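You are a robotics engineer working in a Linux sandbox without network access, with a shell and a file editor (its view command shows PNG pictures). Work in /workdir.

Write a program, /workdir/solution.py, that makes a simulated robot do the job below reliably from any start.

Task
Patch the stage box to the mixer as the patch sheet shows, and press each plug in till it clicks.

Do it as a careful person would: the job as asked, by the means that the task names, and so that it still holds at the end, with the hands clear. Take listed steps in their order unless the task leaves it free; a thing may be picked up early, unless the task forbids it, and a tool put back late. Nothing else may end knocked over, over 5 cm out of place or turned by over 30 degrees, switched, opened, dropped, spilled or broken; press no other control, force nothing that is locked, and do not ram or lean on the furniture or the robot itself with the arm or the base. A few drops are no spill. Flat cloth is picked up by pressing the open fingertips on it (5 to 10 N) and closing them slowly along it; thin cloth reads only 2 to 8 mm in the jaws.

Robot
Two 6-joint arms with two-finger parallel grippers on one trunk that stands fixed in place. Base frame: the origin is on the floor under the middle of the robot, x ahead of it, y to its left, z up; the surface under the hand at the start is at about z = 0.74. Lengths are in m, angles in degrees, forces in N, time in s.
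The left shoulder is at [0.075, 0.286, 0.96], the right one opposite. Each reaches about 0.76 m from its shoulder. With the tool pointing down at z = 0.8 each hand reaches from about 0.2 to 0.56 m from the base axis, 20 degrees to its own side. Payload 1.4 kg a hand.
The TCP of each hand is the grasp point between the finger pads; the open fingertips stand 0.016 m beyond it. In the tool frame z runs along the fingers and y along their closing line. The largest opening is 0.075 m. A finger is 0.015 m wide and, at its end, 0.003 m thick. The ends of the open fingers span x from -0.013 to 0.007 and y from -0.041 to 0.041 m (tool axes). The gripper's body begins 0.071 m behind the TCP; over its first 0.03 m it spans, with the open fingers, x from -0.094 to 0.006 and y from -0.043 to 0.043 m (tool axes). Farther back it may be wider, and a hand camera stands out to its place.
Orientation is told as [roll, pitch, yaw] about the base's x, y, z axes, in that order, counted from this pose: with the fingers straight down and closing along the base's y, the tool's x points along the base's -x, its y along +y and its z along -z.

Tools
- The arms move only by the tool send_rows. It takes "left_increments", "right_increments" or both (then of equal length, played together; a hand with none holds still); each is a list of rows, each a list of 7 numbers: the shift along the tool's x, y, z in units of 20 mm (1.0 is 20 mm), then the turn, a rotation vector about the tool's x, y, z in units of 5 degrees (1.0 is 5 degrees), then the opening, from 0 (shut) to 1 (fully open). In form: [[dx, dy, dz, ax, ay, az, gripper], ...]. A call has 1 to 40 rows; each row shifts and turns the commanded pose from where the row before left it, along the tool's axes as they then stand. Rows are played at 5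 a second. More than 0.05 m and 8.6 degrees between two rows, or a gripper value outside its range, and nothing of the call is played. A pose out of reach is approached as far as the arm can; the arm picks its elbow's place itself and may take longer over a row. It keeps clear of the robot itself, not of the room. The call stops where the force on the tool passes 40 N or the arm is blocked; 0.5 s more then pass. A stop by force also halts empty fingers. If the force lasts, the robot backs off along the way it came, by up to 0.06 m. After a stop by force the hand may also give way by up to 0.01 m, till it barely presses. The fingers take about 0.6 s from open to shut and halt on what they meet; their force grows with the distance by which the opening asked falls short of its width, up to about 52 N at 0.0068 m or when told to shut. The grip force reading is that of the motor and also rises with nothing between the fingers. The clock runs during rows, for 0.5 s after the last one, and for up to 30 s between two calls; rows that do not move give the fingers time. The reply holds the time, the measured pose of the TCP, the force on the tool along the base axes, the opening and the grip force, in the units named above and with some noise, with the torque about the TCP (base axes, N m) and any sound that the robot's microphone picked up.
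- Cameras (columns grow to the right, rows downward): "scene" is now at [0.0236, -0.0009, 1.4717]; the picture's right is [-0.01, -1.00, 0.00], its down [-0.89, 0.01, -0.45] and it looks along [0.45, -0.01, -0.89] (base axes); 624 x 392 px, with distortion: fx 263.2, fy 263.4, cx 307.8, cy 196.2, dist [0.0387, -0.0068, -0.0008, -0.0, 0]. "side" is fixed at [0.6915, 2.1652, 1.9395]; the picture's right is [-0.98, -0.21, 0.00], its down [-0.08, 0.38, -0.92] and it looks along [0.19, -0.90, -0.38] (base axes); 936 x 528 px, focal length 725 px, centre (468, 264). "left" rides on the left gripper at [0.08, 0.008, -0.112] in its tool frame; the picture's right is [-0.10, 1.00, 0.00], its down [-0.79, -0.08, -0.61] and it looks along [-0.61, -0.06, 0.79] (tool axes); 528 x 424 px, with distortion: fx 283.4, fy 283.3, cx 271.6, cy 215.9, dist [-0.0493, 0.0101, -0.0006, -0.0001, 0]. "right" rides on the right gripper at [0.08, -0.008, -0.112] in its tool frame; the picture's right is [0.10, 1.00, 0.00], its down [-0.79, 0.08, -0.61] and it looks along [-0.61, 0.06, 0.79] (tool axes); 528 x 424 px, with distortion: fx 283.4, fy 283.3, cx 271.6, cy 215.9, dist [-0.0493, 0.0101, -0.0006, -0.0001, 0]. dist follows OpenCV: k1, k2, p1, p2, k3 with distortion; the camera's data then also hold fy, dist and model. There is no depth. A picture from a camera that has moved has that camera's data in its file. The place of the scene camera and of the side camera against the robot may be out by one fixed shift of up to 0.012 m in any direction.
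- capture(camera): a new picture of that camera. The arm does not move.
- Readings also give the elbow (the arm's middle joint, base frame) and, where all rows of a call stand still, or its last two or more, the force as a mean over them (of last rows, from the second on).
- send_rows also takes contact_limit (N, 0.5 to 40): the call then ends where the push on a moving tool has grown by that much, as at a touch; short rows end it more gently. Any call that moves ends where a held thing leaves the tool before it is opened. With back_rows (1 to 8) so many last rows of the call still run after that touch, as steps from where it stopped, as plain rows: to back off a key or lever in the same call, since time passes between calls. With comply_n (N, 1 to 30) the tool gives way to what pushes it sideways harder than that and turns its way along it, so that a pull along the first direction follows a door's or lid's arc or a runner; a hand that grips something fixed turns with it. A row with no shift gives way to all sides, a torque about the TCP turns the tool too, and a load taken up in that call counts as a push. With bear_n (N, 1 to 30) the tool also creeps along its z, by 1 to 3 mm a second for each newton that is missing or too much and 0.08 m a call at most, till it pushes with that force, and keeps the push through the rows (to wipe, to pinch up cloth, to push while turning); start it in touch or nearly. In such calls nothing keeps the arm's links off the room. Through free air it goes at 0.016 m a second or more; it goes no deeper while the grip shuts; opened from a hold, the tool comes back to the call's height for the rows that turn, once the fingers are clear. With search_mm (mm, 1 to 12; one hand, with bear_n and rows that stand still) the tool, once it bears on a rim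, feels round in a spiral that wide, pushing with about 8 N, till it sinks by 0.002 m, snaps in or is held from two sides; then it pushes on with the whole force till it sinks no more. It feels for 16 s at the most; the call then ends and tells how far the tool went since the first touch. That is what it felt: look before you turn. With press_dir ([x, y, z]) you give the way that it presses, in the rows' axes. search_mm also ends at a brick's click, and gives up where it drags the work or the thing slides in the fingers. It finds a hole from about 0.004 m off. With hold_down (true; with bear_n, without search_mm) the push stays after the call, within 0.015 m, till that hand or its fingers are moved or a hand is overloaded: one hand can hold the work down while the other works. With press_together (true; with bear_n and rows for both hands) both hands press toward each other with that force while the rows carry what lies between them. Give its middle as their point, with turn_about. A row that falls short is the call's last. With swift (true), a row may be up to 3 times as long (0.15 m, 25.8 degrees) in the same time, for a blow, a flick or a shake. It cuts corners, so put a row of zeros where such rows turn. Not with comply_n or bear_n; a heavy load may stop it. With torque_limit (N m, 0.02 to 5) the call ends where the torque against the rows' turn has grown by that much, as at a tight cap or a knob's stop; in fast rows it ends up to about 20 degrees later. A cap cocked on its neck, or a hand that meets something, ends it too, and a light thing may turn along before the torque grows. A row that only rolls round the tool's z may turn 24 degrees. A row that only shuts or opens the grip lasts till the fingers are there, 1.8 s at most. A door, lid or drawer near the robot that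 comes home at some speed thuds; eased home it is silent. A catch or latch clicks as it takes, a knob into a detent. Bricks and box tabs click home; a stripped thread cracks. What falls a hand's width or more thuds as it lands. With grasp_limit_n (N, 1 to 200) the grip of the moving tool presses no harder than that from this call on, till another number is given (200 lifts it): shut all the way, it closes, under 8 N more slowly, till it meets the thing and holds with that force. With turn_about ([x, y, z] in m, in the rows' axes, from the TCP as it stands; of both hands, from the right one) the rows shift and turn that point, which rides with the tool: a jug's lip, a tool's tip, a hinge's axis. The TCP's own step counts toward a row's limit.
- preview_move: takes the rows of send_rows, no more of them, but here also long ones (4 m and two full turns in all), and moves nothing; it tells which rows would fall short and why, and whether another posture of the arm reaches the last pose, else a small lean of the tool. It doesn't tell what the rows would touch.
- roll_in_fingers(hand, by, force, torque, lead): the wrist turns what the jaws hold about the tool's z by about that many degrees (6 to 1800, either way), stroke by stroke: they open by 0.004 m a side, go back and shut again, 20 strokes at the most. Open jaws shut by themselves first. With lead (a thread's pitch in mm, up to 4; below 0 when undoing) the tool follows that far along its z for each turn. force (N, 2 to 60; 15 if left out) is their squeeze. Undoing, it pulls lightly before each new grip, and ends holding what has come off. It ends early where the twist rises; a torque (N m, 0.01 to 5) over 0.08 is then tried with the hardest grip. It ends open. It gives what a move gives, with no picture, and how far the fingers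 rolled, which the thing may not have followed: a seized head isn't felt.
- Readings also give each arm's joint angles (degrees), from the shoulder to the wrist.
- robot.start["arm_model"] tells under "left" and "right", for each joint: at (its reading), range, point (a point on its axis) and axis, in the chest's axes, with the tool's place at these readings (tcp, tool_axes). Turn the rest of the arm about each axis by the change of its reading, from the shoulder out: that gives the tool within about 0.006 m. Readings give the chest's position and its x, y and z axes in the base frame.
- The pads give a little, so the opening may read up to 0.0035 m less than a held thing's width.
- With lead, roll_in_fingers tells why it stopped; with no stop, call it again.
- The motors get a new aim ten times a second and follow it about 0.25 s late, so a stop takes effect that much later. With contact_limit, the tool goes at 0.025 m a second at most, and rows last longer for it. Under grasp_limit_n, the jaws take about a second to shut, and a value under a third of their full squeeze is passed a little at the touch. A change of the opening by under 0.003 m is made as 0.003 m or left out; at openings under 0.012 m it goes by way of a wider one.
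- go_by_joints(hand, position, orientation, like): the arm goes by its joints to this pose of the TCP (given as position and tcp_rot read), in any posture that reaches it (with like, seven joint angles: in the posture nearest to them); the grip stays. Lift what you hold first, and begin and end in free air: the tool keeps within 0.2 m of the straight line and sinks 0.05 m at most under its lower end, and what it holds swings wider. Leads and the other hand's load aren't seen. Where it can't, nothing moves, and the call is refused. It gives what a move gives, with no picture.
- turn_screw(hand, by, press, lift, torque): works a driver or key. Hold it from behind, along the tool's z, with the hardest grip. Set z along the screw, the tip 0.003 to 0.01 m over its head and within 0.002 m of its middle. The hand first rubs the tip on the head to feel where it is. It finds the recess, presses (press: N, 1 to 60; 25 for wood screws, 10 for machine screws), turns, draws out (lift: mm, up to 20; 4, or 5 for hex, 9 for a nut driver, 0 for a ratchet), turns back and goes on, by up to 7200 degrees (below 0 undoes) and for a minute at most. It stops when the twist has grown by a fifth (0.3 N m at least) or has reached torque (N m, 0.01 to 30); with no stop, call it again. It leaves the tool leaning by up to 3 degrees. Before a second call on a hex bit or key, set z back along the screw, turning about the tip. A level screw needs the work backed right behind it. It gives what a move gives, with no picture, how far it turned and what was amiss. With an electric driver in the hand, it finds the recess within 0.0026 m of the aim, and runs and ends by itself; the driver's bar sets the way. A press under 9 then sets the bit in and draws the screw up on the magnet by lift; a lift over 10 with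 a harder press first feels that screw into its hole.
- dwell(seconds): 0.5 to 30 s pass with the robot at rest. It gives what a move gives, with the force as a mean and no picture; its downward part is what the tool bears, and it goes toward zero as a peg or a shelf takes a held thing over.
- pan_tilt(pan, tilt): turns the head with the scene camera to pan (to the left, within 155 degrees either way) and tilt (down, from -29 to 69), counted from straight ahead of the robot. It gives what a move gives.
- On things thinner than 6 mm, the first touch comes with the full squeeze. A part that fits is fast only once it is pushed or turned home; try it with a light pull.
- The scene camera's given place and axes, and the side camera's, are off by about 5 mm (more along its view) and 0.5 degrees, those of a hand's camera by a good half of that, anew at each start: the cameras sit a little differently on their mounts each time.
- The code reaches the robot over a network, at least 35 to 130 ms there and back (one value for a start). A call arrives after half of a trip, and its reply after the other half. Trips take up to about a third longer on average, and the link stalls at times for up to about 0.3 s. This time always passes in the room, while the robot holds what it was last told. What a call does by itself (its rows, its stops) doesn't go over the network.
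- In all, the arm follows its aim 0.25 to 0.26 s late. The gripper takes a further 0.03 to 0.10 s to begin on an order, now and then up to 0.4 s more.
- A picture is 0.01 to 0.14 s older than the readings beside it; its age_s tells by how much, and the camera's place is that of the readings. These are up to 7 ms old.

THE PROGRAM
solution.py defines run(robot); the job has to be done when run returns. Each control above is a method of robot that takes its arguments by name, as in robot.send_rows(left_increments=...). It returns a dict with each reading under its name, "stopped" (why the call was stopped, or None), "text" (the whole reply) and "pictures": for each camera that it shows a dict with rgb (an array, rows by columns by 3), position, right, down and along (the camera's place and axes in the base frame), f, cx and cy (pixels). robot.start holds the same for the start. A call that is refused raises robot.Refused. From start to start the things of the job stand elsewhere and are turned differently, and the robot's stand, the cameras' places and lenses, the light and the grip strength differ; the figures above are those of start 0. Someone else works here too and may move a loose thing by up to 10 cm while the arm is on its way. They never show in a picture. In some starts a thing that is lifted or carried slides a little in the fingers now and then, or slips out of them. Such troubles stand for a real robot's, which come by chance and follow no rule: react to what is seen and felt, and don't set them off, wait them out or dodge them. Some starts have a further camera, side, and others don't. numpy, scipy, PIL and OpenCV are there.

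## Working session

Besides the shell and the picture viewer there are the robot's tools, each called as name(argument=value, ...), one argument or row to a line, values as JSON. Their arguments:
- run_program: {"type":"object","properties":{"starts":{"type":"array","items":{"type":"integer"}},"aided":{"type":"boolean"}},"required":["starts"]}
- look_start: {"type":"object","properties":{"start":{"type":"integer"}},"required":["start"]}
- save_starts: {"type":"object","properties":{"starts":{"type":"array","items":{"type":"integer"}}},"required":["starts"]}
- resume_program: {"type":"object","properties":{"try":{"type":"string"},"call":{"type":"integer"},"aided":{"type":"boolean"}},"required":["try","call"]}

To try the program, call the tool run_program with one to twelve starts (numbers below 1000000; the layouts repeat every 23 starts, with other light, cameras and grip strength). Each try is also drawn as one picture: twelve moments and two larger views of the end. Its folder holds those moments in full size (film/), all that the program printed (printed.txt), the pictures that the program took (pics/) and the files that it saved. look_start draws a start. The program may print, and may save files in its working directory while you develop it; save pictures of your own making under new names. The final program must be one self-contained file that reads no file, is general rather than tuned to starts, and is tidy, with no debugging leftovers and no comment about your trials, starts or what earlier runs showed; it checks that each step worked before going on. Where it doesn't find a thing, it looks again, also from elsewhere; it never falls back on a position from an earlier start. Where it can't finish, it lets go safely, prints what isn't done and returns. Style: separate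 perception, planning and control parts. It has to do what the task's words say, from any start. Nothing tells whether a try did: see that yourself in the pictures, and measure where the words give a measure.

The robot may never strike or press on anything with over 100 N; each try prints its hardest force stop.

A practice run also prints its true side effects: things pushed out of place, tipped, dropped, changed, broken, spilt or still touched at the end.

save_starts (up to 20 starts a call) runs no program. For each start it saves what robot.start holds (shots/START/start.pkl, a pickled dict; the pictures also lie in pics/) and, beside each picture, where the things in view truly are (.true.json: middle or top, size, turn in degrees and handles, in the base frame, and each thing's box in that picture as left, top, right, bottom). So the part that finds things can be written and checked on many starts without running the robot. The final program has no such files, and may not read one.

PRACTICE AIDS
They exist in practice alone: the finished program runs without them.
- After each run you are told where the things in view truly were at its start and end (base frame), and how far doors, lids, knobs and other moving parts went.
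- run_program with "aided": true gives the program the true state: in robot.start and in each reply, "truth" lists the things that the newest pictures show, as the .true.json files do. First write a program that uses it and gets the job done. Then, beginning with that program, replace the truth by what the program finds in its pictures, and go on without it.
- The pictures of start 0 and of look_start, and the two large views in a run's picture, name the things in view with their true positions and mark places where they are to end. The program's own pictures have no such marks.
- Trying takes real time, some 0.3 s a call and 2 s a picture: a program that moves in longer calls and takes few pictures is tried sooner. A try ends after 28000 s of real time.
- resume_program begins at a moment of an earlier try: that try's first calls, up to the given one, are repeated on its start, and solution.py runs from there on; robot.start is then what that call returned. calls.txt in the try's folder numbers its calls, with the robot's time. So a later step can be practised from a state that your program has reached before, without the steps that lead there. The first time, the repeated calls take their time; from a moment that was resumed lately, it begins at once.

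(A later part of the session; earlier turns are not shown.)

```bash
cd /workdir && head -c 29000 src/80_job.py
```

```text
# ======================================================================================================================
# The job
# ======================================================================================================================

CALIBRATION_VIEWS = [(0.26, (0, -5, 0)), (0.21, (-20, -30, -25)), (0.22, (15, 10, -70)), (0.22, (-15, 5, 35)),
                     (0.2, (10, -40, 10))]
END_ON, STEEP, RAISED = 22 * DEG, 0.62, 4 * MM
SOCKET_TRIES = [(0, None), (0, 14 * MM * Y), (1.5 * MM, -14 * MM * Y), (-1.5 * MM, 17 * MM * X), (3 * MM, -18 * MM * X),
                (-3 * MM, None)]
SIDES = np.arange(36) * 10 * DEG


class Plug:
    """One end of a lead: its socket, its last known pose, and the odds of its stripe being on each side of that pose."""

    def __init__(self, colour, kind, socket_name):
        self.colour, self.kind, self.panel = colour, kind, PANEL_OF[kind]
        self.index = SOCKET_NAMES[self.panel].index(socket_name)
        self.pose, self.odds, self.partner = None, np.ones(len(SIDES)), None
        self.setbacks, self.hold_ups, self.failed_grasps, self.failed_meetings = 0, 0, [], []

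    def __str__(self):
        return f"{self.colour} {self.kind} plug"

    def socket(self, calibration):
        return socket_pose(calibration.panel(self.panel), self.index)

    def middle(self):
        return apply(self.pose, 22 * MM * Z)

    def mismatch(self, fit):
        """Below 0 where a fit of the lead's colour looks like this end rather than the other."""
        looks = np.nan_to_num(fit.front - SILVER) * (10 if self.kind == "female" else -10)
        near = self.pose is not None and np.linalg.norm(fit.pose[:3, 3] - self.pose[:3, 3]) < 0.015
        return max(looks, -1.5) - 0.7 * near + 2 * (1 - fit.share)

    def note(self, fit, picture, afresh=False):
        """Takes in a fit. Where it shows no stripe, the pose is rolled to where the stripe most likely is."""
        self.pose = fit.pose
        if fit.with_stripe:
            self.odds = np.where(SIDES == 0, 1, 0.002)
            return
        outward = -ring(SIDES)
        points = STRIPE_RADIUS * outward[:, None] + np.linspace(*STRIPE, 6)[:, None] * Z
        shown = picture.shows(apply(fit.pose, points.reshape(-1, 3))).reshape(len(SIDES), -1).mean(1)
        shown *= np.clip((outward @ unit(apply(inverse(fit.pose), picture.pose[:3, 3]) - points.mean((0, 1))) - 0.3) / 0.3, 0, 1)
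        odds = (1 if afresh else self.odds) * (1 - 0.97 * shown ** 2)
        best = (np.exp(3 * np.cos(SIDES - SIDES[:, None])) @ odds).argmax()
        self.pose, self.odds = fit.pose @ frame(turn(SIDES[best] * Z)), np.roll(odds, -best)


class Job:
    """Carries out the patch, one plug after the other."""

    def __init__(self, robot):
        self.calibration = Calibration()
        self.arms = Arms(robot, self.calibration)
        self.room = Room(self.calibration)
        self.plugs, self.random = [], np.random.default_rng(0)
        self.hand = self.held = self.leash = self.picked_at = None
        self.panel_fits, self.checked_panels = [], set()

    # ---- getting about

    def posture(self, hand):
        return Posture(hand, self.arms.joints(hand), self.arms.opening(hand), self.held if hand == self.hand else None)

    def travel(self, hand, joints, opening=None, stride=3):
        """Goes to joint angles by a free way; the fingers are set first. An empty hand works free of a cord that has
        hooked on."""
        if np.abs(joints - self.arms.joints(hand)).max() < 1.5 * DEG and opening is None:
            return
        if opening is not None:
            self.arms.grip(hand, opening)
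        for _ in range(6):
            if self.arms.travel(hand, self.route(hand, joints), stride):
                return
            if hand == self.hand:
                break
            self.give_way(hand)
            stride = 1
        raise HeldUp(hand)

    def route(self, hand, joints):
        load = (self.held, self.leash) if hand == self.hand else ()
        return plan_route(self.room, hand, self.arms.joints(hand), joints, self.arms.opening(hand), self.posture(OTHER[hand]), *load)

    def give_way(self, hand):
        joints = plan_giving_way(self.room, hand, self.arms.tool(hand), self.arms.lags[hand], self.posture(OTHER[hand]), self.random)
        with suppress(Trouble):
            self.arms.travel(hand, self.route(hand, joints), 1)

    def travel_to(self, hand, pose, opening=None):
        joints, margin = solve_joints(hand, pose)
        if margin < 0.5 * DEG:
            raise Trouble(f"the {hand} hand cannot reach its place")
        self.travel(hand, joints, opening)

    def park(self, hand):
        self.travel(hand, PARKING[hand])

    def view(self, hand, target, distance, orientation, opening=None):
        """A picture of a point, with the tool about at an orientation that is given as for the left hand."""
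        self.park(OTHER[hand])
        rotation = tool_rotation(*np.multiply(orientation, (SIDE[hand], 1, SIDE[hand])))
        joints, cost = plan_view(self.room, hand, np.asarray(target), distance, rotation, self.posture(OTHER[hand]))
        if cost == np.inf:
            raise Trouble(f"the {hand} hand cannot look there")
        self.travel(hand, joints, opening)
        return self.arms.picture(hand)

    def look_down(self, target, distance, wobble=0.0):
        """A picture from above, by the nearer hand or by the one that holds a plug."""
        hand = self.hand or HANDS[int(target[1] < self.mixer_row()[1] / 2)]
        out = target - arm_base(hand)
        orientation = (0, 8, SIDE[hand] * np.arctan2(out[1], out[0]) / DEG) + self.random.normal(0, wobble, 3) * (1, 1, 2)
        return self.view(hand, target, distance, orientation, None if self.hand else FULL_OPENING)

    def sweep(self, hints, spread, count):
        """Yields pictures that cover more and more of the table, beginning round the hinted points."""
        points = box_corners(np.arange(0.17, 0.68, 0.03), np.arange(-0.75, 0.75, 0.03), [self.calibration.table() + 0.01])
        points = points[self.room.sheet.gap(points) > 0]
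        odds = (1 + (np.linalg.norm((points[:, None] - hints)[..., :2], axis=-1).min(1) / spread) ** 2) ** -2.0
        nearness = np.exp(-((points[:, None] - points) ** 2).sum(-1) / 0.07 ** 2)
        for _ in range(count):
            aim = (nearness @ odds).argmax()
            odds *= 1 - 0.7 * nearness[aim]
            try:
                picture = self.look_down(points[aim], 0.3)
            except Trouble:
                continue
            yield picture
            seen = np.all([picture.shows(points + 0.03 * way) for way in (X, -X, Y, -Y)], 0)
            odds *= 1 - 0.98 * (seen & (unit(picture.pose[:3, 3] - points)[:, 2] > STEEP))

    # ---- the panels

    def mixer_row(self):
        """The middle of the mixer's sockets, as far as it is known yet."""
        for name, behind in zip(PANELS, (0, 0.12)):
            if name in self.calibration.place_of:
                return apply(self.calibration.panel(name), -behind * X)
        return np.array([0.4, -0.05, NOMINAL_TABLE + PANEL_HEIGHT])

    def sight_panels(self, picture, names=PANELS, leeway=0.01):
        """Looks for panels anywhere in a picture. Returns whether all were found."""
        fits = {name: find_panel(picture, name, self.calibration.table() + PANEL_HEIGHT) for name in names}
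        for name, fit in fits.items():
            if fit is not None:
                moved = name not in self.calibration.place_of or separation(self.calibration.panel(name), fit.pose)[0] > leeway
                self.calibration.add_sight(picture.hand, picture.read, picture.pose, name, fit, moved)
        if any(fits.values()):
            self.calibration.solve()
        return all(fits.values())

    def calibrate(self):
        """Shows the panels to each hand's camera from several sides."""
        for hand in HANDS:
            pictures = []
            for distance, orientation in CALIBRATION_VIEWS * 3:
                lost = len(pictures) > 0 and len(self.calibration.sights[hand]) < len(pictures)
                target = self.mixer_row() + (0.02, 0.02 * SIDE[hand], 0) + lost * self.random.uniform(-1, 1, 3) * (0.06, 0.15, 0)
                try:
                    pictures.append(self.view(hand, target, distance + 0.05 * lost, orientation, FULL_OPENING))
                except Trouble:
                    continue
                self.sight_panels(pictures[-1], leeway=0.045 if len(self.calibration.sights[hand]) < 5 else 0.02)
                if len(self.calibration.place_of) == len(PANELS):
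                    self.room.keep_off_sheet()
                    if len(pictures) >= len(CALIBRATION_VIEWS) and len(self.calibration.sights[hand]) >= 6:
                        break
            else:
                raise Trouble(f"the {hand} hand's camera does not find the mixer and the stage box")
            self.calibration.mount_fits[hand] = fit_mount(hand, pictures)
            self.calibration.solve()

    def find_panel_again(self, name):
        for wobble in (0, 10, 15, 20):
            target = apply(self.calibration.panel(name), -0.02 * X) + self.random.normal(0, wobble * 2 * MM, 3) * (1, 1, 0)
            with suppress(Trouble):
                if self.sight_panels(self.look_down(target, 0.25, wobble), [name], leeway=3 * MM):
                    return self.checked_panels.add(name)

    def panels_in_place(self, picture):
        """Checks the panels that a picture shows enough of, and looks for any that is not where it was."""
        for name in PANELS:
            fit = fit_panel(picture, name, self.calibration.panel(name), 5 * MM, 2 * DEG)
            steep = unit(picture.pose[:3, 3] - fit.pose[:3, 3])[2] > 0.5
            if steep and fit.expected > 60 and (fit.share < 0.35 or separation(self.calibration.panel(name), fit.pose)[0] > 0.012):
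                self.find_panel_again(name)

    # ---- the sheet

    def read_sheet(self):
        """Looks at the sheet till each of its cells has read the same twice, and lists the plugs that it calls for."""
        readings = {(row, column): [] for row in range(len(ROW_X)) for column in COLUMN_Y}
        target, sheet = apply(self.calibration.panel("stage box"), (0.2, 0, 0.07)), None
        for number in range(16):
            wobble = self.random.normal(0, min(number / 3, 1), 3)
            try:
                picture = self.view(HANDS[(number + 1) % 2], target + wobble * (0, 0.03 if sheet is not None else 0.1, 0.02),
                                    0.38, (0, -46, 0) + 6 * wobble, FULL_OPENING)
            except Trouble:
                continue
            pose = find_sheet(picture, self.calibration.table())
            if pose is None:
                continue
            sheet = pose
            self.room.keep_off_sheet(sheet)
            for cell, texts in readings.items():
                texts += filter(None, [read_cell(picture, sheet, *cell)])
            unsure = unsure_cells(readings)
            if not unsure:
                break
            target = apply(sheet, np.mean([(ROW_X[row], 0.6 * COLUMN_Y[column], 0) for row, column in unsure], 0))
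        else:
            raise Trouble("the patch sheet cannot be read")
        for row in range(len(ROW_X)):
            ends = [Plug(readings[row, "lead"][-1], kind, readings[row, PANEL_OF[kind]][-1]) for kind in KINDS]
            ends[0].partner, ends[1].partner = ends[::-1]
            self.plugs += ends

    # ---- finding plugs

    def loose_plugs(self):
        return [plug for plug in self.plugs if plug not in self.room.seated]

    def scan(self, picture, colours, near=None):
        """Notes the loose plugs of some colours that a picture shows (within 0.15 of a point), and returns them."""
        found, table = [], self.calibration.table()

        def worth_trying(spot):
            return (-picture.rays([spot])[0, 2] > STEEP and all(picture.off_ray(spot, band) > 0.015 for band in seated)
                    and (near is None or picture.off_ray(spot, near) < 0.15))

        for colour in colours:
            seated = [apply(plug.socket(self.calibration), AT_BAND[:3, 3]) for plug in self.room.seated if plug.colour == colour]
            ends = [plug for plug in self.loose_plugs() if plug.colour == colour]
            least_score = 2.3 if any(end.setbacks for end in ends) else 2.8
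            fits = find_plugs(picture, colour, table, worth_trying, least_score) if ends else []
            for plug, fit in sorted(((plug, fit) for plug in ends for fit in fits), key=lambda pair: pair[0].mismatch(pair[1])):
                if plug not in found and fit in fits and plug.mismatch(fit) < (0 if len(ends) == 2 else 1.3):
                    plug.note(fit, picture, afresh=True)
                    found.append(plug)
                    fits.remove(fit)
        return found

    def survey(self):
        beside_mixer = apply(self.calibration.panel("mixer"), [(-0.07, y, 0) for y in (-0.29, 0.26, 0.4)])
        for picture in self.sweep(beside_mixer, 0.15, 8):
            self.scan(picture, {plug.colour for plug in self.plugs if plug.pose is None})
            if all(plug.pose is not None for plug in self.plugs):
                break

    def look_closely(self, plug):
        """Looks where a plug is thought to lie, and at what lies round it. Returns whether it is there."""
        target = plug.middle()
        target[2] = min(target[2], self.room.ground(target) + 0.03)
        try:
            picture = self.look_down(target, 0.22, min(6 * plug.setbacks, 15))
        except Trouble:
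            return False
        found = self.scan(picture, HUES, target)
        self.panels_in_place(picture)
        return plug in found and np.linalg.norm(plug.middle() - target) < 0.06

    def look_into_sockets(self, plugs, views=2):
        """Looks for plugs of one panel in their sockets. Returns how far above home each that is there stands."""
        name, heights = plugs[0].panel, {}
        for number in range(views):
            unseen = [plug for plug in plugs if plug not in heights]
            if not unseen:
                break
            target = np.mean([apply(plug.socket(self.calibration), 0.015 * Z) for plug in unseen], 0)
            hand = HANDS[(int(target[1] < self.mixer_row()[1] / 2) + number) % 2]
            try:
                picture = self.view(hand, target, 0.21, (0, -20, 0) + self.random.normal(0, 4 * number, 3), FULL_OPENING)
            except Trouble:
                continue
            panel = fit_panel(picture, name, self.calibration.panel(name), 5 * MM, 0.7 * DEG)
            if panel.share < 0.4:
                self.find_panel_again(name)
                continue
            for plug in unseen:
                home = socket_pose(panel.pose, plug.index) @ shift(z=NOSE_LENGTH[plug.kind] - HOME_DEPTH[plug.kind])
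                fit = fit_plug(picture, plug.colour, plug.kind, home, springs((MM, MM, 5 * MM), 2 * DEG), with_nose=False)
                if fit.good() or fit.share > 0.55 and fit.count > 20:
                    heights[plug], plug.pose = step_between(home, fit.pose)[2], fit.pose
        return heights

    def locate(self, plug):
        """Ends with the plug's pose known from a close look."""
        if plug.pose is not None and separation(plug.pose, plug.socket(self.calibration))[0] < 0.04:
            height = self.look_into_sockets([plug]).get(plug, np.inf)
            self.room.seated += [plug] * int(height < RAISED)
            if height < np.inf:
                return
        for _ in range(2):
            before = plug.pose
            if before is not None and self.look_closely(plug):
                return
            if plug.pose is before:
                break
        hints = [end.middle() for end in (plug, plug.partner) if end.pose is not None] or [self.mixer_row()]
        for picture in self.sweep(np.array(hints[:1]), 0.1 + 0.04 * plug.setbacks, 10):
            if plug in self.scan(picture, [plug.colour]) and self.look_closely(plug):
                return
        raise Trouble(f"the {plug} is nowhere to be seen")

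    def refit(self, plug, picture, shifts, turns, about=AT_BAND, at_socket=False):
        """Follows a plug into a new picture; returns its pose with the roll it had, or None if it is not seen. At its
        socket its nose need not show, but its stripe has to."""
        before = plug.pose
        if abs(unit(picture.pose[:3, 3] - plug.middle()) @ before[:3, 2]) > np.cos(END_ON):
            return before
        fit = fit_plug(picture, plug.colour, plug.kind, before, springs(shifts, turns, about), not at_socket)
        if not fit.good() or at_socket and not fit.with_stripe:
            return None
        plug.note(fit, picture)
        return unrolled(fit.pose, before)

    # ---- handling a plug

    def trailed(self, plug, point):
        """Where a plug's tail will be once the other end of its cord has been taken to a point."""
        tail = apply(plug.pose, TAIL * Z)
        slack = np.sqrt(max((CORD_LENGTH - 0.06) ** 2 - (point[2] - tail[2]) ** 2, 0.01))
        way = (point - tail) * (1, 1, 0)
        return tail + unit(way) * max(np.linalg.norm(way) - slack, 0)

    def planner(self, plug):
        partner, socket = plug.partner, plug.socket(self.calibration)
        if partner in self.room.seated:
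            point, spare = apply(partner.socket(self.calibration), TAIL * Z), 0.09 + 0.015 * min(plug.setbacks, 4)
        else:
            point, spare = self.trailed(plug if partner.pose is None else partner, apply(socket, (TAIL + 0.03) * Z)), 0.05
        self.leash = Leash(point, CORD_LENGTH - spare)
        return GraspPlanner(self.room, socket, self.leash, plug.setbacks, plug.failed_meetings)

    def neighbours(self, plug):
        others = [other for other in self.loose_plugs() if other is not plug and other.pose is not None]
        return np.array([apply(other.pose, PLUG_SPINE) for other in others]).reshape(-1, 3)

    def check_grip(self, plug):
        if not self.arms.holds_plug(self.hand):
            raise Trouble(f"the {plug} is not in the {self.hand} hand")

    def study_grasp(self, plug, at_socket=False):
        """Sees how the plug sits in the hand that holds it, and returns the picture. Behind a cord it is not taken to
        have slipped far."""
        self.check_grip(plug)
        picture = self.arms.picture(self.hand)
        plug.pose = picture.tool @ inverse(self.held)
        across = unit(self.held[:3, 1] * (1, 1, 0))
        pinch = frame(np.c_[np.cross(across, Z), across, Z], self.held[2, 3] * Z)
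        hidden = at_socket and picture.under_cords(apply(plug.pose, PLUG_SPINE[1:]), plug.colour).any()
        for give in (0.8,) if hidden else (2.5, 7):
            if self.refit(plug, picture, (give * MM, MM, give * MM), (2 * DEG, 2.4 * give * DEG, 10 * DEG), pinch, at_socket) is not None:
                break
        self.held = inverse(plug.pose) @ picture.tool
        return picture

    def close_in(self, plug, hand, pose, grasp, tolerance):
        """From the backed-off pose, takes the open fingers round a plug, looking once more on the way, and shuts them."""
        self.arms.settle(hand, pose @ grasp @ shift(z=-22 * MM), 2 * MM, tries=2)
        seen = self.refit(plug, self.arms.picture(hand), 2 * MM, (2 * DEG, 2 * DEG, 10 * DEG))
        if seen is None:
            raise Trouble(f"the {plug} is no longer before the {hand} hand")
        self.arms.settle(hand, unrolled(seen, pose) @ grasp, tolerance, tries=3)
        self.arms.grip(hand, 0)

    def let_go(self, hand):
        if hand == self.hand:
            self.hand = self.held = None
        self.arms.grip(hand, max(self.arms.grips[hand], LEAVING_OPENING))
        self.arms.move(hand, self.arms.tool(hand) @ shift(z=-BACK_OFF))

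    def pull_aside(self, plug, hand, way):
        """Lifts a plug by its pinched cord and lays it down again, nose first, a level shift away."""
        start, tail = self.arms.tool(hand), unit(plug.pose[:3, 2] * (1, 1, 0))
        down = way + (self.calibration.table() + PLUG_RADIUS + 5 * MM - apply(plug.pose, TAIL * Z)[2]) * Z
        high = (self.calibration.table() + 0.13 - start[2, 3]) * Z
        for offset in (high, high + way - 0.05 * tail, down + 0.06 * Z - 0.05 * tail, down):
            self.arms.move(hand, frame(position=offset) @ start)
        plug.pose = frame(position=down) @ plug.pose
        self.let_go(hand)

    def stretch(self, plug, way, **options):
        """Shifts the held plug as far along a way as a seated other end lets it. Returns whether it got there."""
        tool, shares = self.arms.tool(self.hand), np.linspace(1, 0, 21)
        tails = apply(tool @ inverse(self.held), TAIL * Z) + shares[:, None] * way
        free = (np.linalg.norm(tails - self.leash.point, axis=1) < self.leash.length) | (plug.partner not in self.room.seated)
        return self.arms.move(self.hand, frame(position=(shares * free).max() * way) @ tool, stride=2, **options)

    def tug(self, plug):
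        """Draws the held plug outward, harder than usual, to free a cord that is caught under a panel's edge."""
        mixer = self.calibration.panel("mixer")
        now, picked = apply(inverse(mixer), np.array([self.arms.tool(self.hand)[:3, 3], self.picked_at]))
        goal = np.array([picked[0] - 0.05, np.sign(picked[1]) * max(0.3, abs(picked[1]) + 0.05), max(now[2], 0.01)])
        self.stretch(plug, mixer[:3, :3] @ (goal - now), leeway=0.06)

    def free_cord(self, plug):
        """Tries in turn to lift the held plug's cord off what it has caught on, to tug it free, and to turn the hand
        out of a cord."""
        plug.hold_ups += 1
        toward_catch = 0.06 * unit(self.arms.lags[self.hand][0]) * (1, 1, 0)
        self.park(OTHER[self.hand])
        rise = self.calibration.table() + 0.33 - self.arms.tool(self.hand)[2, 3]
        if plug.hold_ups % 3 == 1:
            self.stretch(plug, toward_catch + rise * Z, leeway=0.025)
        elif plug.hold_ups % 3 == 2:
            self.tug(plug)
        else:
            self.give_way(self.hand)

    def pick(self, plug):
        self.locate(plug)
        if plug in self.room.seated:
            return
        planner, neighbours = self.planner(plug), self.neighbours(plug)
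        options = planner.picks(plug.pose, neighbours, plug.failed_grasps)
        if not options:
            raise Trouble(f"no hand can take the {plug} where it lies")
        _, hand, grasp, opening = options[0]
        self.park(OTHER[hand])
        self.travel_to(hand, plug.pose @ grasp @ shift(z=-BACK_OFF), opening)
        plug.failed_grasps.append(grasp)
        pose = self.refit(plug, self.arms.picture(hand), 4 * MM, (4 * DEG, 4 * DEG, 15 * DEG))
        if pose is None:
            raise Trouble(f"the {plug} is no longer where it was")
        self.close_in(plug, hand, pose, grasp, 1.2 * MM)
        if holds_cord(grasp):
            return self.pull_aside(plug, hand, planner.way_aside(plug.pose, neighbours))
        self.hand, self.held, self.picked_at = hand, inverse(plug.pose) @ self.arms.tool(hand), plug.middle()
        self.check_grip(plug)
        if not stands_in(pose, planner.socket) and not self.arms.move(hand, shift(z=0.06) @ self.arms.tool(hand)):
            self.tug(plug)
        self.study_grasp(plug)
        plug.failed_grasps.clear()

    def put_down(self, plug):
        hand = self.hand
        now = self.arms.tool(hand) @ inverse(self.held)
        pose = self.planner(plug).resting_place(hand, self.held, now, self.neighbours(plug))
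        self.travel_to(hand, shift(z=0.03) @ pose @ self.held)
        self.arms.move(hand, pose @ self.held)
        plug.pose = pose
        self.let_go(hand)

    def hand_over(self, plug, planner):
        giver, taker, near = self.hand, OTHER[self.hand], None
        for _ in range(4):
            grasp, near = planner.next_hand_over(giver, self.held, near)
            plug.failed_meetings = planner.failed_meetings + [near]
            self.park(taker)
            self.travel_to(giver, near @ self.held)
            self.study_grasp(plug)
            self.travel_to(taker, unrolled(plug.pose, near) @ grasp @ shift(z=-BACK_OFF), TAKING_OPENING)
            pose = self.refit(plug, self.arms.picture(taker), 5 * MM, (3 * DEG, 3 * DEG, 15 * DEG))
            if pose is None:
                raise Trouble(f"the {taker} hand does not see the {plug}")
            self.held, pose = inverse(plug.pose) @ pose @ self.held, unrolled(pose, near)
            roll = inverse(pose) @ plug.pose
            if planner.cost_to_go(taker, inverse(roll) @ grasp) < planner.cost_to_go(taker, grasp) + 0.8:
                break
            near = near @ roll
        self.close_in(plug, taker, pose, grasp, 1.2 * MM)
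        if not self.arms.holds_plug(taker):
            raise Trouble(f"the {taker} hand missed the {plug}")
        self.hand, self.held = taker, inverse(plug.pose) @ self.arms.tool(taker)
        plug.failed_meetings.pop()
        self.let_go(giver)
        self.study_grasp(plug)

    # ---- plugging in

    def sight_socket(self, plug):
        """Sees the held plug and its socket in one picture. Returns the socket's pose and where the nose's tip is in it.
        While cords hide the panel for a few pictures, its last good fit stands in."""
        picture = self.study_grasp(plug, at_socket=True)
        tip, panel = apply(plug.pose, -NOSE_LENGTH[plug.kind] * Z), self.calibration.panel(plug.panel)
        fit = fit_panel(picture, plug.panel, panel, 3.5 * MM, 0.7 * DEG)
        if fit.share < 0.8 and stands_in(plug.pose, socket_pose(panel, plug.index)):
            under_tip = frame(position=tip + 2 * MM * Z - socket_pose(panel, plug.index)[:3, 3]) @ panel
            fit = max(fit, fit_panel(picture, plug.panel, under_tip, 3.5 * MM, 1.5 * DEG), key=lambda fit: fit.merit)
        self.panel_fits.append(fit)
        least = 0.3 if plug.panel in self.checked_panels else 0.45
        good = [fit for fit in self.panel_fits[-5:] if fit.share > least and fit.count > 25]
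        if not good or len(self.panel_fits) == 1 and off_by_a_socket(picture, plug.panel, fit):
            raise PanelMoved(f"the {plug.panel} is not where it was")
        socket = socket_pose(good[-1].pose, plug.index)
        return socket, apply(inverse(socket), tip)

    def hover(self, plug, socket, height):
        back, nose = inverse(self.held), NOSE_LENGTH[plug.kind]
        if separation(socket, self.arms.tool(self.hand) @ back)[1] > 25 * DEG:
            raise Trouble(f"the {plug} has turned in the fingers")
        self.arms.settle(self.hand, socket @ shift(z=nose + height) @ self.held, 0.7 * MM, apply(back, -nose * Z), back[:3, 2], 7)

    def line_up(self, plug, aside, detour):
        """Brings the nose just over its socket, or a little aside. By a detour it comes in low, to push away a cord that
        lies there. Returns the pose of the place that it is over."""
        self.hover(plug, self.sight_socket(plug)[0], 8 * MM)
        socket = self.sight_socket(plug)[0]
        for height in () if detour is None else (8 * MM, 2 * MM):
            self.arms.move(self.hand, socket @ shift(*detour) @ shift(z=NOSE_LENGTH[plug.kind] + height) @ self.held, 0.3)
        for _ in range(3):
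            self.hover(plug, socket @ shift(*aside), 2.3 * MM)
            socket, tip = self.sight_socket(plug)
            if np.linalg.norm(tip[:2] - aside) < 1.3 * MM:
                break
        return socket @ shift(*aside)

    def press(self, plug, socket, held, depth, force):
        """Presses the plug along its socket. Returns whether the hand has stayed over it, as far as the arm's give allows."""
        nose = NOSE_LENGTH[plug.kind]
        pose, tip = socket @ shift(z=nose - depth) @ held, apply(inverse(held), -nose * Z)
        self.arms.push(self.hand, self.room.pushing_aim(self.hand, pose, tip, -force * Z)[0])
        astray = step_between(socket, self.arms.tool(self.hand) @ inverse(held))
        return np.linalg.norm(astray[:2]) < (5 + 0.35 * force) * MM and np.linalg.norm(astray[3:]) < (6 + 0.15 * force) * DEG

    def drive_home(self, plug, socket, held):
        """Presses ever harder on a plug whose nose has entered, till it clicks. Returns whether it is home."""
        nose = NOSE_LENGTH[plug.kind]
        for _ in range(3):
            for force in range(10, 41, 4):
                if self.arms.clicked or not self.press(plug, socket, held, nose, force):
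                    break
            self.arms.relax(self.hand)
            self.press(plug, socket, held, nose, 0)
            if self.arms.clicked:
                return True
            (socket, tip), held = self.sight_socket(plug), self.held
            if force > 30 and tip[2] < 2 * MM - HOME_DEPTH[plug.kind]:
                return True
            if tip[2] > -4 * MM:
                break
        return False

    def try_socket(self, plug, aside, detour):
        """Feels with
```

```bash
cd /workdir && tail -c +29001 src/80_job.py
```

```text
 light presses whether the nose enters, and if so drives it home. Returns whether it is home."""
        socket = self.line_up(plug, aside, detour)
        nose, held, depths = NOSE_LENGTH[plug.kind], self.held, []
        self.arms.move(self.hand, socket @ shift(z=nose - 1.5 * MM) @ held, 0.1)
        for force in (3, 8):
            self.press(plug, socket, held, 2 * MM, force)
            depths += [] if self.arms.clicked else [-self.sight_socket(plug)[1][2]]
        if self.arms.clicked or depths[1] > np.clip(depths[0] + 0.8 * MM, 0.5 * MM, 2.5 * MM):
            if self.drive_home(plug, socket, held):
                return True
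        self.press(plug, socket, held, 0, 0)
        self.arms.move(self.hand, socket @ shift(z=nose + 0.01) @ held, 0.3)
        return False

    def find_way_in(self, plug, planner):
        self.park(OTHER[self.hand])
        self.travel(self.hand, planner.upright_place(self.hand, self.held, plug.pose))
        self.study_grasp(plug)
        if planner.insertion_cost(self.hand, self.held) == np.inf:
            raise Trouble(f"the {plug} has turned in the fingers")
        self.travel_to(self.hand, plug.socket(self.calibration) @ shift(z=NOSE_LENGTH[plug.kind] + 0.02) @ self.held)
        if not any(self.try_socket(plug, aside * unit(self.held[:2, 2]), detour) for aside, detour in SOCKET_TRIES):
            raise Trouble(f"the {plug} does not go in")

    def insert(self, plug, planner):
        hand, socket = self.hand, plug.socket(self.calibration)
        self.arms.clicked, self.panel_fits = False, []
        try:
            if not (stands_in(plug.pose, socket) and self.drive_home(plug, self.sight_socket(plug)[0], self.held)):
                self.find_way_in(plug, planner)
        except Trouble as trouble:
            tool = self.arms.tool(hand)
            if self.arms.holds_plug(hand) and separation(tool @ inverse(self.held), socket)[0] < 0.03:
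                self.arms.move(hand, shift(z=0.03) @ tool, 0.3)
            if isinstance(trouble, PanelMoved):
                self.find_panel_again(plug.panel)
            raise
        self.room.seated.append(plug)
        self.checked_panels.clear()
        if plug.partner.pose is not None and plug.partner not in self.room.seated:
            plug.partner.pose = frame(position=self.leash.point - apply(plug.partner.pose, TAIL * Z)) @ plug.partner.pose
        self.let_go(hand)
        self.travel(hand, PARKING[hand], stride=1)

    # ---- the whole job

    def advance(self, plug):
        """Takes the next step toward a plug's socket."""
        if self.hand is None:
            return self.pick(plug)
        planner = self.planner(plug)
        cost_to_go = planner.cost_to_go(self.hand, self.held)
        if stands_in(plug.pose, planner.socket) or planner.insertion_cost(self.hand, self.held) < max(3.5, cost_to_go + 0.5):
            return self.insert(plug, planner)
        if cost_to_go < np.inf:
            return self.hand_over(plug, planner)
        self.put_down(plug)

    def recover(self, plug, trouble):
        """Draws back each hand that does not hold the plug, and frees the plug's cord if that has caught."""
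        if self.hand is not None:
            plug.pose = self.arms.tool(self.hand) @ inverse(self.held)
        for hand in HANDS:
            if hand != self.hand or not self.arms.holds_plug(hand):
                if self.arms.grips[hand] < FULL_OPENING and np.abs(self.arms.joints(hand) - PARKING[hand]).max() > 3 * DEG:
                    self.let_go(hand)
        if isinstance(trouble, HeldUp) and trouble.hand == self.hand:
            with suppress(Trouble):
                self.free_cord(plug)

    def patch(self, plug):
        """Works on a plug till it is in, or till it lies on the table after some setbacks."""
        limit, in_hand = plug.setbacks + 3, 0
        for steps in range(40):
            if plug in self.room.seated or self.hand is None and (plug.setbacks >= limit or steps >= 12):
                return
            try:
                in_hand = 0 if self.hand is None else in_hand
                if self.hand and (in_hand % 4 == 3 or steps >= 16):
                    self.put_down(plug)
                else:
                    self.advance(plug)
            except Trouble as trouble:
                print(f"{plug}: {trouble}")
                plug.setbacks, in_hand = plug.setbacks + 1, in_hand + 1
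                self.recover(plug, trouble)
        raise Trouble(f"the {plug} can be neither plugged in nor put down")

    def off_mixer(self, plug):
        """How far to the left of the mixer's middle a plug's lead lies, as far as that is known."""
        ends = [end.middle() for end in (plug, plug.partner) if end.pose is not None and end not in self.room.seated]
        return apply(inverse(self.calibration.panel("mixer")), np.mean(ends, 0))[1] if ends else 0

    def crosses_row(self, female):
        """Whether a stage box plug's cord lies along most of the box for as long as its other end is loose."""
        return np.sign(self.off_mixer(female)) * SOCKET_Y[female.index] < -0.03

    def awkwardness(self, plug):
        """The sort key for what to do next. The stage box is filled first, while no plug stands before it and no slack
        lies on it, and no cord is drawn over a lead that is not begun. The mixer ends follow from the topmost cord down;
        only a cord that lies along the box is taken off it at once."""
        if plug.kind == "male":
            begun = plug.partner in self.room.seated
            stage, rest = 0 if begun and self.crosses_row(plug.partner) else 2, [-self.room.seated.index(plug.partner) if begun else 1]
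        else:
            others = [other for other in self.loose_plugs() if other.kind == "female" and other is not plug]
            in_the_way = sum(0 < self.off_mixer(other) * self.off_mixer(plug) < self.off_mixer(plug) ** 2 for other in others)
            under_slack = sum((other.index - plug.index) * (other.index - plug.partner.index) <= 0 for other in others)
            stage, rest = 1, [plug.pose is None, in_the_way, self.crosses_row(plug) * (1 + under_slack)]
        return plug.setbacks // 6, stage, plug.setbacks // 3, *rest

    def patch_all(self):
        for _ in range(6 * len(self.plugs)):
            waiting = [plug for plug in self.loose_plugs() if plug.setbacks < 12]
            if waiting:
                self.patch(min(waiting, key=self.awkwardness))
            if self.arms.popped:
                self.inspect()

    def inspect(self):
        """Looks at all plugs that were put in. Those that stand raised count as loose again, and so do those that are
        not to be seen after a plug was heard to pop out. Returns whether all are still home."""
        unseen, self.arms.popped, amiss = np.inf if self.arms.popped else 0, False, []
        for name in PANELS:
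            plugs = [plug for plug in self.room.seated if plug.panel == name]
            heights = self.look_into_sockets(plugs, 4) if plugs else {}
            raised = [plug for plug in heights if heights[plug] > RAISED]
            heights.update(self.look_into_sockets(raised) if raised else {})
            amiss += [plug for plug in plugs if heights.get(plug, unseen) > RAISED]
        for plug in amiss:
            print(f"{plug}: not home in its socket")
            self.room.seated.remove(plug)
        return not amiss

    def work(self):
        self.calibrate()
        self.read_sheet()
        self.survey()
        for _ in range(3):
            self.patch_all()
            if self.inspect():
                break

    def withdraw(self):
        """Lets go, low over the table, of what a hand may still hold, and takes both hands out of the way."""
        if self.hand is not None:
            tool = self.arms.tool(self.hand)
            drop = max(tool[2, 3] - self.room.ground(tool[:3, 3]) - 0.04, 0)
            self.arms.move(self.hand, shift(z=-drop) @ tool, contact_limit=15)
            self.let_go(self.hand)
        for hand in HANDS * 2:
            try:
                self.park(hand)
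            except Trouble:
                self.arms.move(hand, shift(z=0.05) @ self.arms.tool(hand))


def run(robot):
    job = Job(robot)
    for step in (job.work, job.withdraw):
        try:
            step()
        except Trouble as trouble:
            print(f"Given up: {trouble}")
    undone = [f"the {plug} is not in {plug.panel} socket {SOCKET_NAMES[plug.panel][plug.index]}" for plug in job.loose_plugs()]
    if undone or not job.plugs:
        print("Not done:", "; ".join(undone) or "no lead is patched")
    else:
        print("All leads are patched as the sheet shows.")
```

```bash
cd /workdir && cat src/60_space.py src/70_control.py
```

```text
# ======================================================================================================================
# Planning: free space and routes
# ======================================================================================================================

ROBOT_BODY = [Solid(box_corners((-0.3, 0.166), (-0.5, 0.5), (0.78, 0.862))),
              Solid(box_corners((-0.3, 0.12), (-0.42, 0.42), (0.86, 1.02))),
              Solid(box_corners((-0.3, 0.07), (-0.1, 0.1), (0.5, 1.6)))]
PANEL_SOLIDS = {name: Solid(box_corners(PANEL_X[name], (-PANEL_HALF_WIDTH, PANEL_HALF_WIDTH), (-PANEL_HEIGHT, 0)))
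                for name in PANELS}
KNOBS = box_corners((-52 * MM, -77 * MM, -107 * MM, -122 * MM, -137 * MM), SOCKET_Y, (-1 * MM,))
PLUG_SPINE = np.linspace(-5 * MM, TAIL - 5 * MM, 6)[:, None] * Z
CORD_LENGTH = 0.42
HELD_OPENING = 19 * MM
JOINT_STIFFNESS = np.array([80, 80, 80, 10, 10, 10])
PARKING = {hand: solve_joints(hand, frame(tool_rotation(0, -10, 0), (0.27, 0.4 * SIDE[hand], 1.02)))[0] for hand in HANDS}

# The point to which a held plug's cord leads, and how far from there the plug's tail may be taken.
Leash = namedtuple("Leash", "point length")


def ramp(value, good, bad):
    """0 at a good value and better, 1 at a bad one, and growing as a square."""
    return np.maximum((value - good) / (bad - good), 0) ** 2


@lru_cache(maxsize=None)
def gripper_points(hand, millimetres):
    return np.vstack([solid.points for solid in gripper_solids(hand, millimetres)])


class Posture:
    """An arm at many joint angles (n x 6): points on its gripper, and balls that stand for its links and its load."""

    def __init__(self, hand, joints, opening, grasp=None):
        self.hand, self.joints, self.opening = hand, np.atleast_2d(joints), opening
        self.tool, links = arm_links(hand, self.joints)
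        self.points = apply(self.tool, gripper_points(hand, round(opening / MM)))
        _, elbow, root, end, wrist = np.moveaxis(links, 1, 0)
        self.balls = np.stack([elbow, wrist] + [root + share * (end - root) for share in np.linspace(0, 1, 7)], 1)
        self.radii = np.array([0.045, 0.042] + [0.04] * 7)
        self.load = self.balls[:, :0] if grasp is None else apply(self.tool @ inverse(grasp), PLUG_SPINE)
        self.balls = np.concatenate([self.balls, self.load], 1)
        self.radii = np.r_[self.radii, [PLUG_RADIUS] * self.load.shape[1]]

    def gap_to_points(self, points, radii=0.0):
        return (gripper_gap(self.hand, self.opening, apply(inverse(self.tool), points)) - radii).min(-1)

    def gap_to_arm(self, other):
        apart = np.linalg.norm(self.balls[:, :, None] - other.balls[:, None], axis=-1) - self.radii[:, None] - other.radii
        gaps = [apart.min((1, 2))]
        near = np.linalg.norm(self.tool[:, :3, 3] - other.tool[:, :3, 3], axis=-1).min() < 0.42
        for a, b in ((self, other), (other, self)):
            gaps += [a.gap_to_points(b.balls, b.radii)] + ([a.gap_to_points(b.points)] if near else [])
        return np.min(np.broadcast_arrays(*gaps), 0)


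class Room:
    """What stands in the arms' way: the table, the panels, the sheet, the plugs that are in and the robot's trunk."""

    def __init__(self, calibration):
        self.calibration = calibration
        self.sheet = Solid(box_corners((0.56, 0.9), (-0.4, 0.3), (0.7, 1.08)))
        self.seated = []

    def keep_off_sheet(self, pose=None):
        """Takes the sheet for a tent at a pose, or for one that fills the space behind the stage box."""
        if pose is None:
            wedge = [(x + 0.3 * z, y, z) for x in (0.075, 0.3) for y in (-0.3, 0.3) for z in (-0.05, 0.28)]
            self.sheet = Solid(apply(self.calibration.panel("stage box"), wedge))
        else:
            face = apply(pose, box_corners(SHEET_X, SHEET_Y, [5 * MM]))
            self.sheet = Solid(np.vstack([face, face + 0.3 * X]))

    def gap(self, posture):
        """The arm's distance from everything but the table. The robot keeps off its own body by its joints as read."""
        as_read = forward(posture.hand, self.calibration.read_joints(posture.hand, posture.joints))
        solids = [(posture.tool @ inverse(as_read), solid) for solid in ROBOT_BODY] + [(np.eye(4), self.sheet)]
        solids += [(self.calibration.panel(name), PANEL_SOLIDS[name]) for name in self.calibration.place_of]
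        gaps = []
        for pose, solid in solids:
            gaps.append(solid.gap(apply(inverse(pose), posture.points)).min(1))
            gaps.append((solid.gap(apply(inverse(pose), posture.balls)) - posture.radii).min(1))
        bumps = [apply(plug.socket(self.calibration), PLUG_SPINE) for plug in self.seated]
        bumps += [apply(self.calibration.panel("mixer"), KNOBS)] if "mixer" in self.calibration.place_of else []
        if bumps:
            bumps = np.vstack(bumps)
            gaps.append(posture.gap_to_points(bumps, PLUG_RADIUS))
            gaps.append((np.linalg.norm(posture.balls[:, :, None] - bumps, axis=-1).min(2) - posture.radii).min(1) - PLUG_RADIUS)
        return np.min(gaps, 0)

    def gap_to_cords(self, points):
        """Roughly how far points are from the cords that rise from seated plugs and arch between them."""
        cords = [np.full(3, np.inf)]
        for plug in self.seated:
            start, end = (apply(end.socket(self.calibration), TAIL * Z) for end in (plug, plug.partner))
            shares = (0, 0.15, 0.3, 0.45) if plug.partner in self.seated else (0,)
            cords += [start] + [start + 0.04 * Z + share * (end - start) for share in shares]
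        return np.linalg.norm(points[..., None, :] - cords, axis=-1).min(-1)

    def gap_to_panels(self, points):
        return np.min([PANEL_SOLIDS[name].gap(apply(inverse(self.calibration.panel(name)), points)) for name in PANELS], 0)

    def ground(self, point):
        """The height of what lies under a point."""
        table = self.calibration.table()
        return table + PANEL_HEIGHT * (self.gap_to_panels(np.r_[point[:2], table + 0.02]) < 0)

    def height(self, posture, tips=True):
        """The arm's height over the table, with or without its fingertips."""
        counted = tips | (gripper_points(posture.hand, round(posture.opening / MM))[:, 2] < -20 * MM)
        lowest = np.minimum(posture.points[:, counted, 2].min(1), (posture.balls[..., 2] - posture.radii).min(1))
        return lowest - self.calibration.table()

    def depth_in_cords(self, posture):
        """How deep the gripper is in the space in which cords lie and arch."""
        depth, points = 0.05 - self.height(posture), np.concatenate([posture.points, posture.load], 1)
        for plug in self.seated:
            offset = points - plug.socket(self.calibration)[:3, 3]
            depth = np.maximum(depth, np.minimum(0.145 - offset[..., 2], 0.14 - np.hypot(offset[..., 0], offset[..., 1])).max(1))
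        return np.maximum(depth, 0)

    def pushing_aim(self, hand, pose, point, force):
        """The aim, in joints as read, at which the soft arm stands at a pose and pushes with a force through a point of
        its tool; and how far that aim keeps from the robot's body, into which the robot would not follow it."""
        joints = self.calibration.read_joints(hand, solve_joints(hand, pose)[0])
        points = apply(forward(hand, joints + 1e-5 * np.eye(7, 6, -1)), point)
        aim = np.clip(joints + (points[1:] - points[0]) @ force / 1e-5 / JOINT_STIFFNESS, JOINT_LOW, JOINT_HIGH)
        gripper = Posture(hand, aim, HELD_OPENING).points
        return aim, min(solid.gap(gripper).min() for solid in ROBOT_BODY)


def joint_line(a, b, step):
    count = max(1, int(np.ceil(np.abs((b - a) * (1.5, 1.5, 1.5, 1, 1, 1)).max() / step)))
    return a + np.arange(1, count + 1)[:, None] / count * (b - a)


def plan_route(room, hand, start, goal, opening, other, grasp=None, leash=None):
    """Joint angles to pass through on the way to the goal, clear of the room and of the other arm's posture."""
    def measures(joints):
        posture = Posture(hand, joints, opening, grasp)
        gap = np.minimum(np.minimum(room.gap(posture), room.height(posture)), posture.gap_to_arm(other))
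        overreach = np.zeros(len(gap))
        if leash is not None:
            tails = apply(posture.tool @ inverse(grasp), TAIL * Z)
            overreach = np.maximum(np.linalg.norm(tails - leash.point, axis=-1) - leash.length + 0.01, 0)
        return gap, room.depth_in_cords(posture), overreach

    def raised(pose, height):
        """The pose lifted to a height, and pointed outward as far as the arm needs to get there."""
        across = unit(np.cross(pose[:3, 3] - arm_base(hand), Z))
        poses = frame(turn_about(across, np.arange(0, 50, 8) * DEG) @ pose[:3, :3], pose[:3, 3] + max(height - pose[2, 3], 0.02) * Z)
        return poses[np.argmax(solve_joints(hand, poses)[1] > 5 * DEG)]

    end_gaps, _, end_overreach = measures(np.array([start, goal]))
    first, last = forward(hand, start), forward(hand, goal)
    middle, table = forward(hand, (start + goal) / 2), room.calibration.table()
    drawn_back = first @ shift(z=-0.06), last @ shift(z=-0.06)
    options = [[], drawn_back[:1], drawn_back[1:]]
    for height in table + np.array([0.15, 0.22, 0.29]):
        options += [[raised(first, height)], [raised(last, height)], [raised(middle, height)],
                    [raised(first, height), raised(last, height)]]
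    random, plain = np.random.default_rng(0), len(options)
    for poses in [[middle], [first, last], drawn_back[:1], drawn_back, [first], [first, middle, last]] * 20:
        options.append([frame(position=random.normal((0, 0.03 * SIDE[hand], 0.05), 0.05)) @ pose
                        @ frame(turn(random.normal(0, 0.2, 3))) for pose in poses])
    best, least = None, np.inf
    for number, vias in enumerate(options):
        if number >= plain and least < np.inf and not best[1]:
            break
        joints, margins = solve_joints(hand, np.array(vias).reshape(-1, 4, 4))
        corners = [start, *joints, goal]
        length = np.linalg.norm(np.diff(corners, axis=0), axis=1).sum()
        if (margins < 3 * DEG).any() or length > least:
            continue
        path = np.vstack([joint_line(a, b, 5 * DEG) for a, b in zip(corners, corners[1:])])
        gap, depth, overreach = measures(path)
        tools = forward(hand, path)
        allowed = np.min([max(end_gap, -5 * MM) + 0.15 * separation(end, tools)[0] - 2 * MM
                          for end, end_gap in zip((first, last), end_gaps)] + [np.full(len(path), 0.025)], 0)
        stretch = max(overreach.max() - end_overreach.max(), 0)
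        crowding = np.maximum(allowed - gap, 0).max()
        sideways = np.linalg.norm(np.diff(np.vstack([first[:2, 3], tools[:, :2, 3]]), axis=0), axis=1)
        cost = length + depth @ (1.5 + 400 * sideways) + 60 * stretch + 200 * crowding
        if (gap > np.minimum(allowed, 6 * MM)).all() and cost < least:
            best, least = (corners[1:], crowding > 5 * MM or stretch > 0.02), cost
    if best is None:
        raise Trouble(f"no free way for the {hand} arm")
    return best[0]


def plan_giving_way(room, hand, tool, lag, other, random):
    """Joint angles at which a hand is turned far the way that a cord has pulled it, so that the cord can slide off."""
    wish = 0.02 * unit(lag[0]), 55 * DEG * unit(unit(lag[1]) + random.normal(0, 0.3, 3))
    changes = random.normal(0, 1, (2, 500, 3)) * random.uniform(0, 1, (500, 1))
    poses = frame(turn(wish[1] + 0.5 * changes[1]) @ tool[:3, :3], tool[:3, 3] + wish[0] + 0.03 * changes[0])
    joints, margins = solve_joints(hand, poses)
    posture = Posture(hand, joints, LEAVING_OPENING)
    gap = np.minimum(np.minimum(room.gap(posture), room.height(posture)), posture.gap_to_arm(other))
    return joints[np.argmin(np.linalg.norm(changes, axis=(0, 2)) + 9 * ramp(gap, 0.015, 0.005) + 9 * ramp(margins, 8 * DEG, 3 * DEG))]


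GAZE = unit(np.array([-0.33, 0, 0.94]))


def camera_views(hand, target, distance, rotations):
    """Tool poses, one for each rotation, that show a point above the fingers in the hand's picture."""
    return frame(rotations, target - rotations @ CAMERA_MOUNT[hand][:3, 3] - distance * (rotations @ GAZE))


def plan_view(room, hand, target, distance, rotation, other, roll_weight=0.3):
    """Joint angles for a look at a point, as near as may be to the wished distance and tool rotation, and their cost."""
    random = np.random.default_rng(0)
    turns = np.vstack([np.zeros(3), random.normal(0, 1, (600, 3)) * random.uniform(0.05, 0.5, (600, 1))])
    farther = np.r_[0, random.uniform(0, 1, 600) ** 3 * 0.12]
    rotations = rotation @ turn(turns)
    joints, margins = solve_joints(hand, camera_views(hand, target, (distance + farther)[:, None], rotations))
    costs = (np.linalg.norm(rotations @ GAZE - rotation @ GAZE, axis=1) + roll_weight * np.linalg.norm(turns, axis=1)
             + 5 * farther + ramp(margins, 15 * DEG, 4 * DEG))
    order = [k for k in np.argsort(costs)[:120] if margins[k] > 6 * DEG]
    if not order:
        return None, np.inf
    posture = Posture(hand, joints[order], FULL_OPENING)
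    gap = np.minimum(np.minimum(room.gap(posture), room.height(posture)), posture.gap_to_arm(other))
    costs = np.where(gap > 0.02, costs[order] + 10 * room.depth_in_cords(posture), np.inf)
    return joints[order[costs.argmin()]], costs.min()


# ======================================================================================================================
# Control
# ======================================================================================================================

ROW_UNITS = np.r_[[20 * MM] * 3, [5 * DEG] * 3]
JOINT_FRICTION = np.array([0.16, 0.3, 0.14, 0.18, 0.22, 0.16]) * DEG
PLUG_WIDTHS = (15 * MM, 22 * MM)


class Arms:
    """Moves the arms and takes their pictures. Joints and poses are the true ones, as far as the calibration knows.

    The robot takes steps from its last commanded pose, so that pose (the aim) is kept track of. Each joint's aim leads
    its goal by what friction will hold it back. A lag is the shift and the turn by which a tool was last held off its way.
    """

    def __init__(self, robot, calibration):
        self.robot, self.calibration, self.reading = robot, calibration, robot.start
        self.aims = {hand: self._read_pose(hand) for hand in HANDS}
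        self.leads = {hand: np.zeros(6) for hand in HANDS}
        self.grips = {hand: FULL_OPENING for hand in HANDS}
        self.lags = {hand: np.zeros((2, 3)) for hand in HANDS}
        self.clicked = self.popped = False

    def _read_pose(self, hand):
        return frame(tool_rotation(*self.reading[f"{hand}_tcp_rot"]), self.reading[f"{hand}_position"])

    def _read_joints(self, hand):
        return solve_joints(hand, self._read_pose(hand))[0]

    def joints(self, hand):
        return self.calibration.true_joints(hand, self._read_joints(hand))

    def tool(self, hand):
        return forward(hand, self.joints(hand))

    def opening(self, hand):
        return max(self.reading[f"{hand}_gripper_width"], 0.0)

    def force(self, hand):
        return np.array(self.reading[f"{hand}_contact_force"])

    def holds_plug(self, hand):
        return self.grips[hand] == 0 and PLUG_WIDTHS[0] < self.opening(hand) < PLUG_WIDTHS[1]

    def heard(self, *sounds):
        lines = [line for line in self.reading["text"].splitlines() if line.startswith("heard")]
        return any(sound in line for line in lines for sound in sounds)

    def picture(self, hand):
        picture = Picture(self.robot.capture(camera=hand)["pictures"][hand])
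        picture.hand, picture.read = hand, solve_joints(hand, picture.pose @ inverse(CAMERA_MOUNT[hand]))[0]
        return self.place(picture)

    def place(self, picture):
        """Sets the camera and the grippers of the newest picture where the calibration puts them."""
        hand, other = picture.hand, OTHER[picture.hand]
        picture.tool = forward(hand, self.calibration.true_joints(hand, picture.read))
        picture.pose = picture.tool @ self.calibration.mount(hand)
        picture.grippers = [(hand, picture.tool, self.opening(hand)), (other, self.tool(other), self.opening(other))]
        return picture

    def _send(self, hand, aims, **options):
        """Leads the aim through some poses and rests on the last. Returns whether the call ran to its end."""
        poses = [self.aims[hand]]
        for aim in aims:
            distance, angle = separation(poses[-1], aim)
            poses += list(straight_path(poses[-1], aim, 1 + int(max(distance / 0.048, angle / (8.3 * DEG)))))
        steps = step_between(np.array(poses), np.array(poses[1:] + poses[-1:]))
        rows = [[*map(float, step / ROW_UNITS), self.grips[hand] / FULL_OPENING] for step in steps]
        try:
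            self.reading = self.robot.send_rows(**{f"{hand}_increments": rows}, **options)
        except self.robot.Refused as refusal:
            raise Trouble(f"the {hand} arm refused a move: {refusal}") from refusal
        self.aims[hand], self.popped = poses[-1], self.popped or self.heard("pop")
        self.clicked = self.heard("snap", "click") or self.clicked and not self.heard("pop")
        if self.reading["stopped"]:
            self._take_up_aim(hand)
        return not self.reading["stopped"]

    def _take_up_aim(self, hand):
        self.aims[hand] = forward(hand, self._read_joints(hand) + self.leads[hand])

    def grip(self, hand, opening):
        """Sets the fingers; 0 shuts them with their full force."""
        if opening != self.grips[hand]:
            self.grips[hand] = opening
            self._send(hand, [self.aims[hand]] * 2)

    def relax(self, hand):
        """Makes the pose at which the arm stands its aim, so that it no longer pulls or pushes."""
        with suppress(self.robot.Refused):
            self.reading = self.robot.go_by_joints(hand=hand, position=self.reading[f"{hand}_position"],
                                                   orientation=self.reading[f"{hand}_tcp_rot"],
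                                                   like=self.reading[f"{hand}_joint angles"])
        self._take_up_aim(hand)

    def follow(self, hand, path, pace=1.0, stride=30, leeway=15 * MM, **options):
        """Goes along closely spaced joint angles, checking after each stride of rows that hold a plug or run low.
        Returns whether the arm got to their end; where it is held back by more than the leeway, it gives way."""
        read = np.vstack([self._read_joints(hand), self.calibration.read_joints(hand, path)])
        distance, angle = separation(*(forward(hand, part) for part in (read[:-1], read[1:])))
        progress = np.r_[0, np.cumsum(np.maximum(distance / 0.032, angle / (6 * DEG)))] / pace
        marks = np.linspace(0, progress[-1], int(progress[-1]) + 2)
        read = np.stack([np.interp(marks, progress, column) for column in read.T], 1)
        made_up = np.zeros((2, 3))
        while len(read) > 1:
            wary = self.holds_plug(hand) | (forward(hand, read[1:])[:, 2, 3] < self.calibration.table() + 0.2)
            rows = min(np.searchsorted(np.cumsum(wary), stride) + 1, 30)
            part, read, aims = read[:rows + 1], read[rows:], [self.aims[hand]]
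            for before, joints in zip(part, part[1:]):
                self.leads[hand] = np.clip(self.leads[hand] + 3 * (joints - before), -JOINT_FRICTION, JOINT_FRICTION)
                aims.append(forward(hand, joints + self.leads[hand]))
            if not self._send(hand, aims[1:], **options):
                return False
            goal = forward(hand, part[-1])
            miss = step_between(goal, self._read_pose(hand))
            self.lags[hand] = made_up + miss.reshape(2, 3) @ goal[:3, :3].T
            if np.linalg.norm(self.lags[hand][0]) > leeway:
                self._send(hand, aims[-2:-5:-1])
                self.relax(hand)
                return False
            self.aims[hand] = aims[-1] @ step_pose(0.35 * miss)
            made_up += 0.35 * (self.lags[hand] - made_up)
        return True

    def travel(self, hand, corners, stride):
        """Goes through joint angles; with a plug in the hand slowly, as its cord may catch. Returns whether it got there."""
        corners = [self.joints(hand), *corners]
        path = np.vstack([joint_line(a, b, DEG) for a, b in zip(corners, corners[1:])])
        return self.follow(hand, path, 0.7 if self.holds_plug(hand) else 1, stride, 18 * MM)

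    def move(self, hand, goal, pace=0.5, **options):
        """Takes the tool straight to a pose, or as far as it reaches. Returns whether it got there."""
        path, margins = solve_joints(hand, straight_path(self.tool(hand), goal, 20))
        reached = np.cumprod(margins > min(0, margins[0] - 0.2 * DEG)).astype(bool)
        return reached.any() and self.follow(hand, path[reached], pace, **options) and reached.all()

    def settle(self, hand, goal, tolerance, point=np.zeros(3), way=Z, tries=5):
        """Goes to a pose and corrects till a point of the tool is that near its place across the given way."""
        for _ in range(tries):
            if not self.move(hand, goal):
                raise Trouble(f"the {hand} hand did not get to its place")
            miss = apply(inverse(goal) @ self.tool(hand), point) - point
            if np.linalg.norm(np.cross(miss, way)) < tolerance and abs(miss @ way) < 2 * tolerance:
                break

    def push(self, hand, aim):
        """Leads the aim to joint angles, as read, that the arm is not expected to get to."""
        self.leads[hand] = np.zeros(6)
        aims = forward(hand, joint_line(solve_joints(hand, self.aims[hand])[0], aim, 1.5 * DEG))
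        self._send(hand, aims[::-1 - len(aims) // 30][::-1])
```

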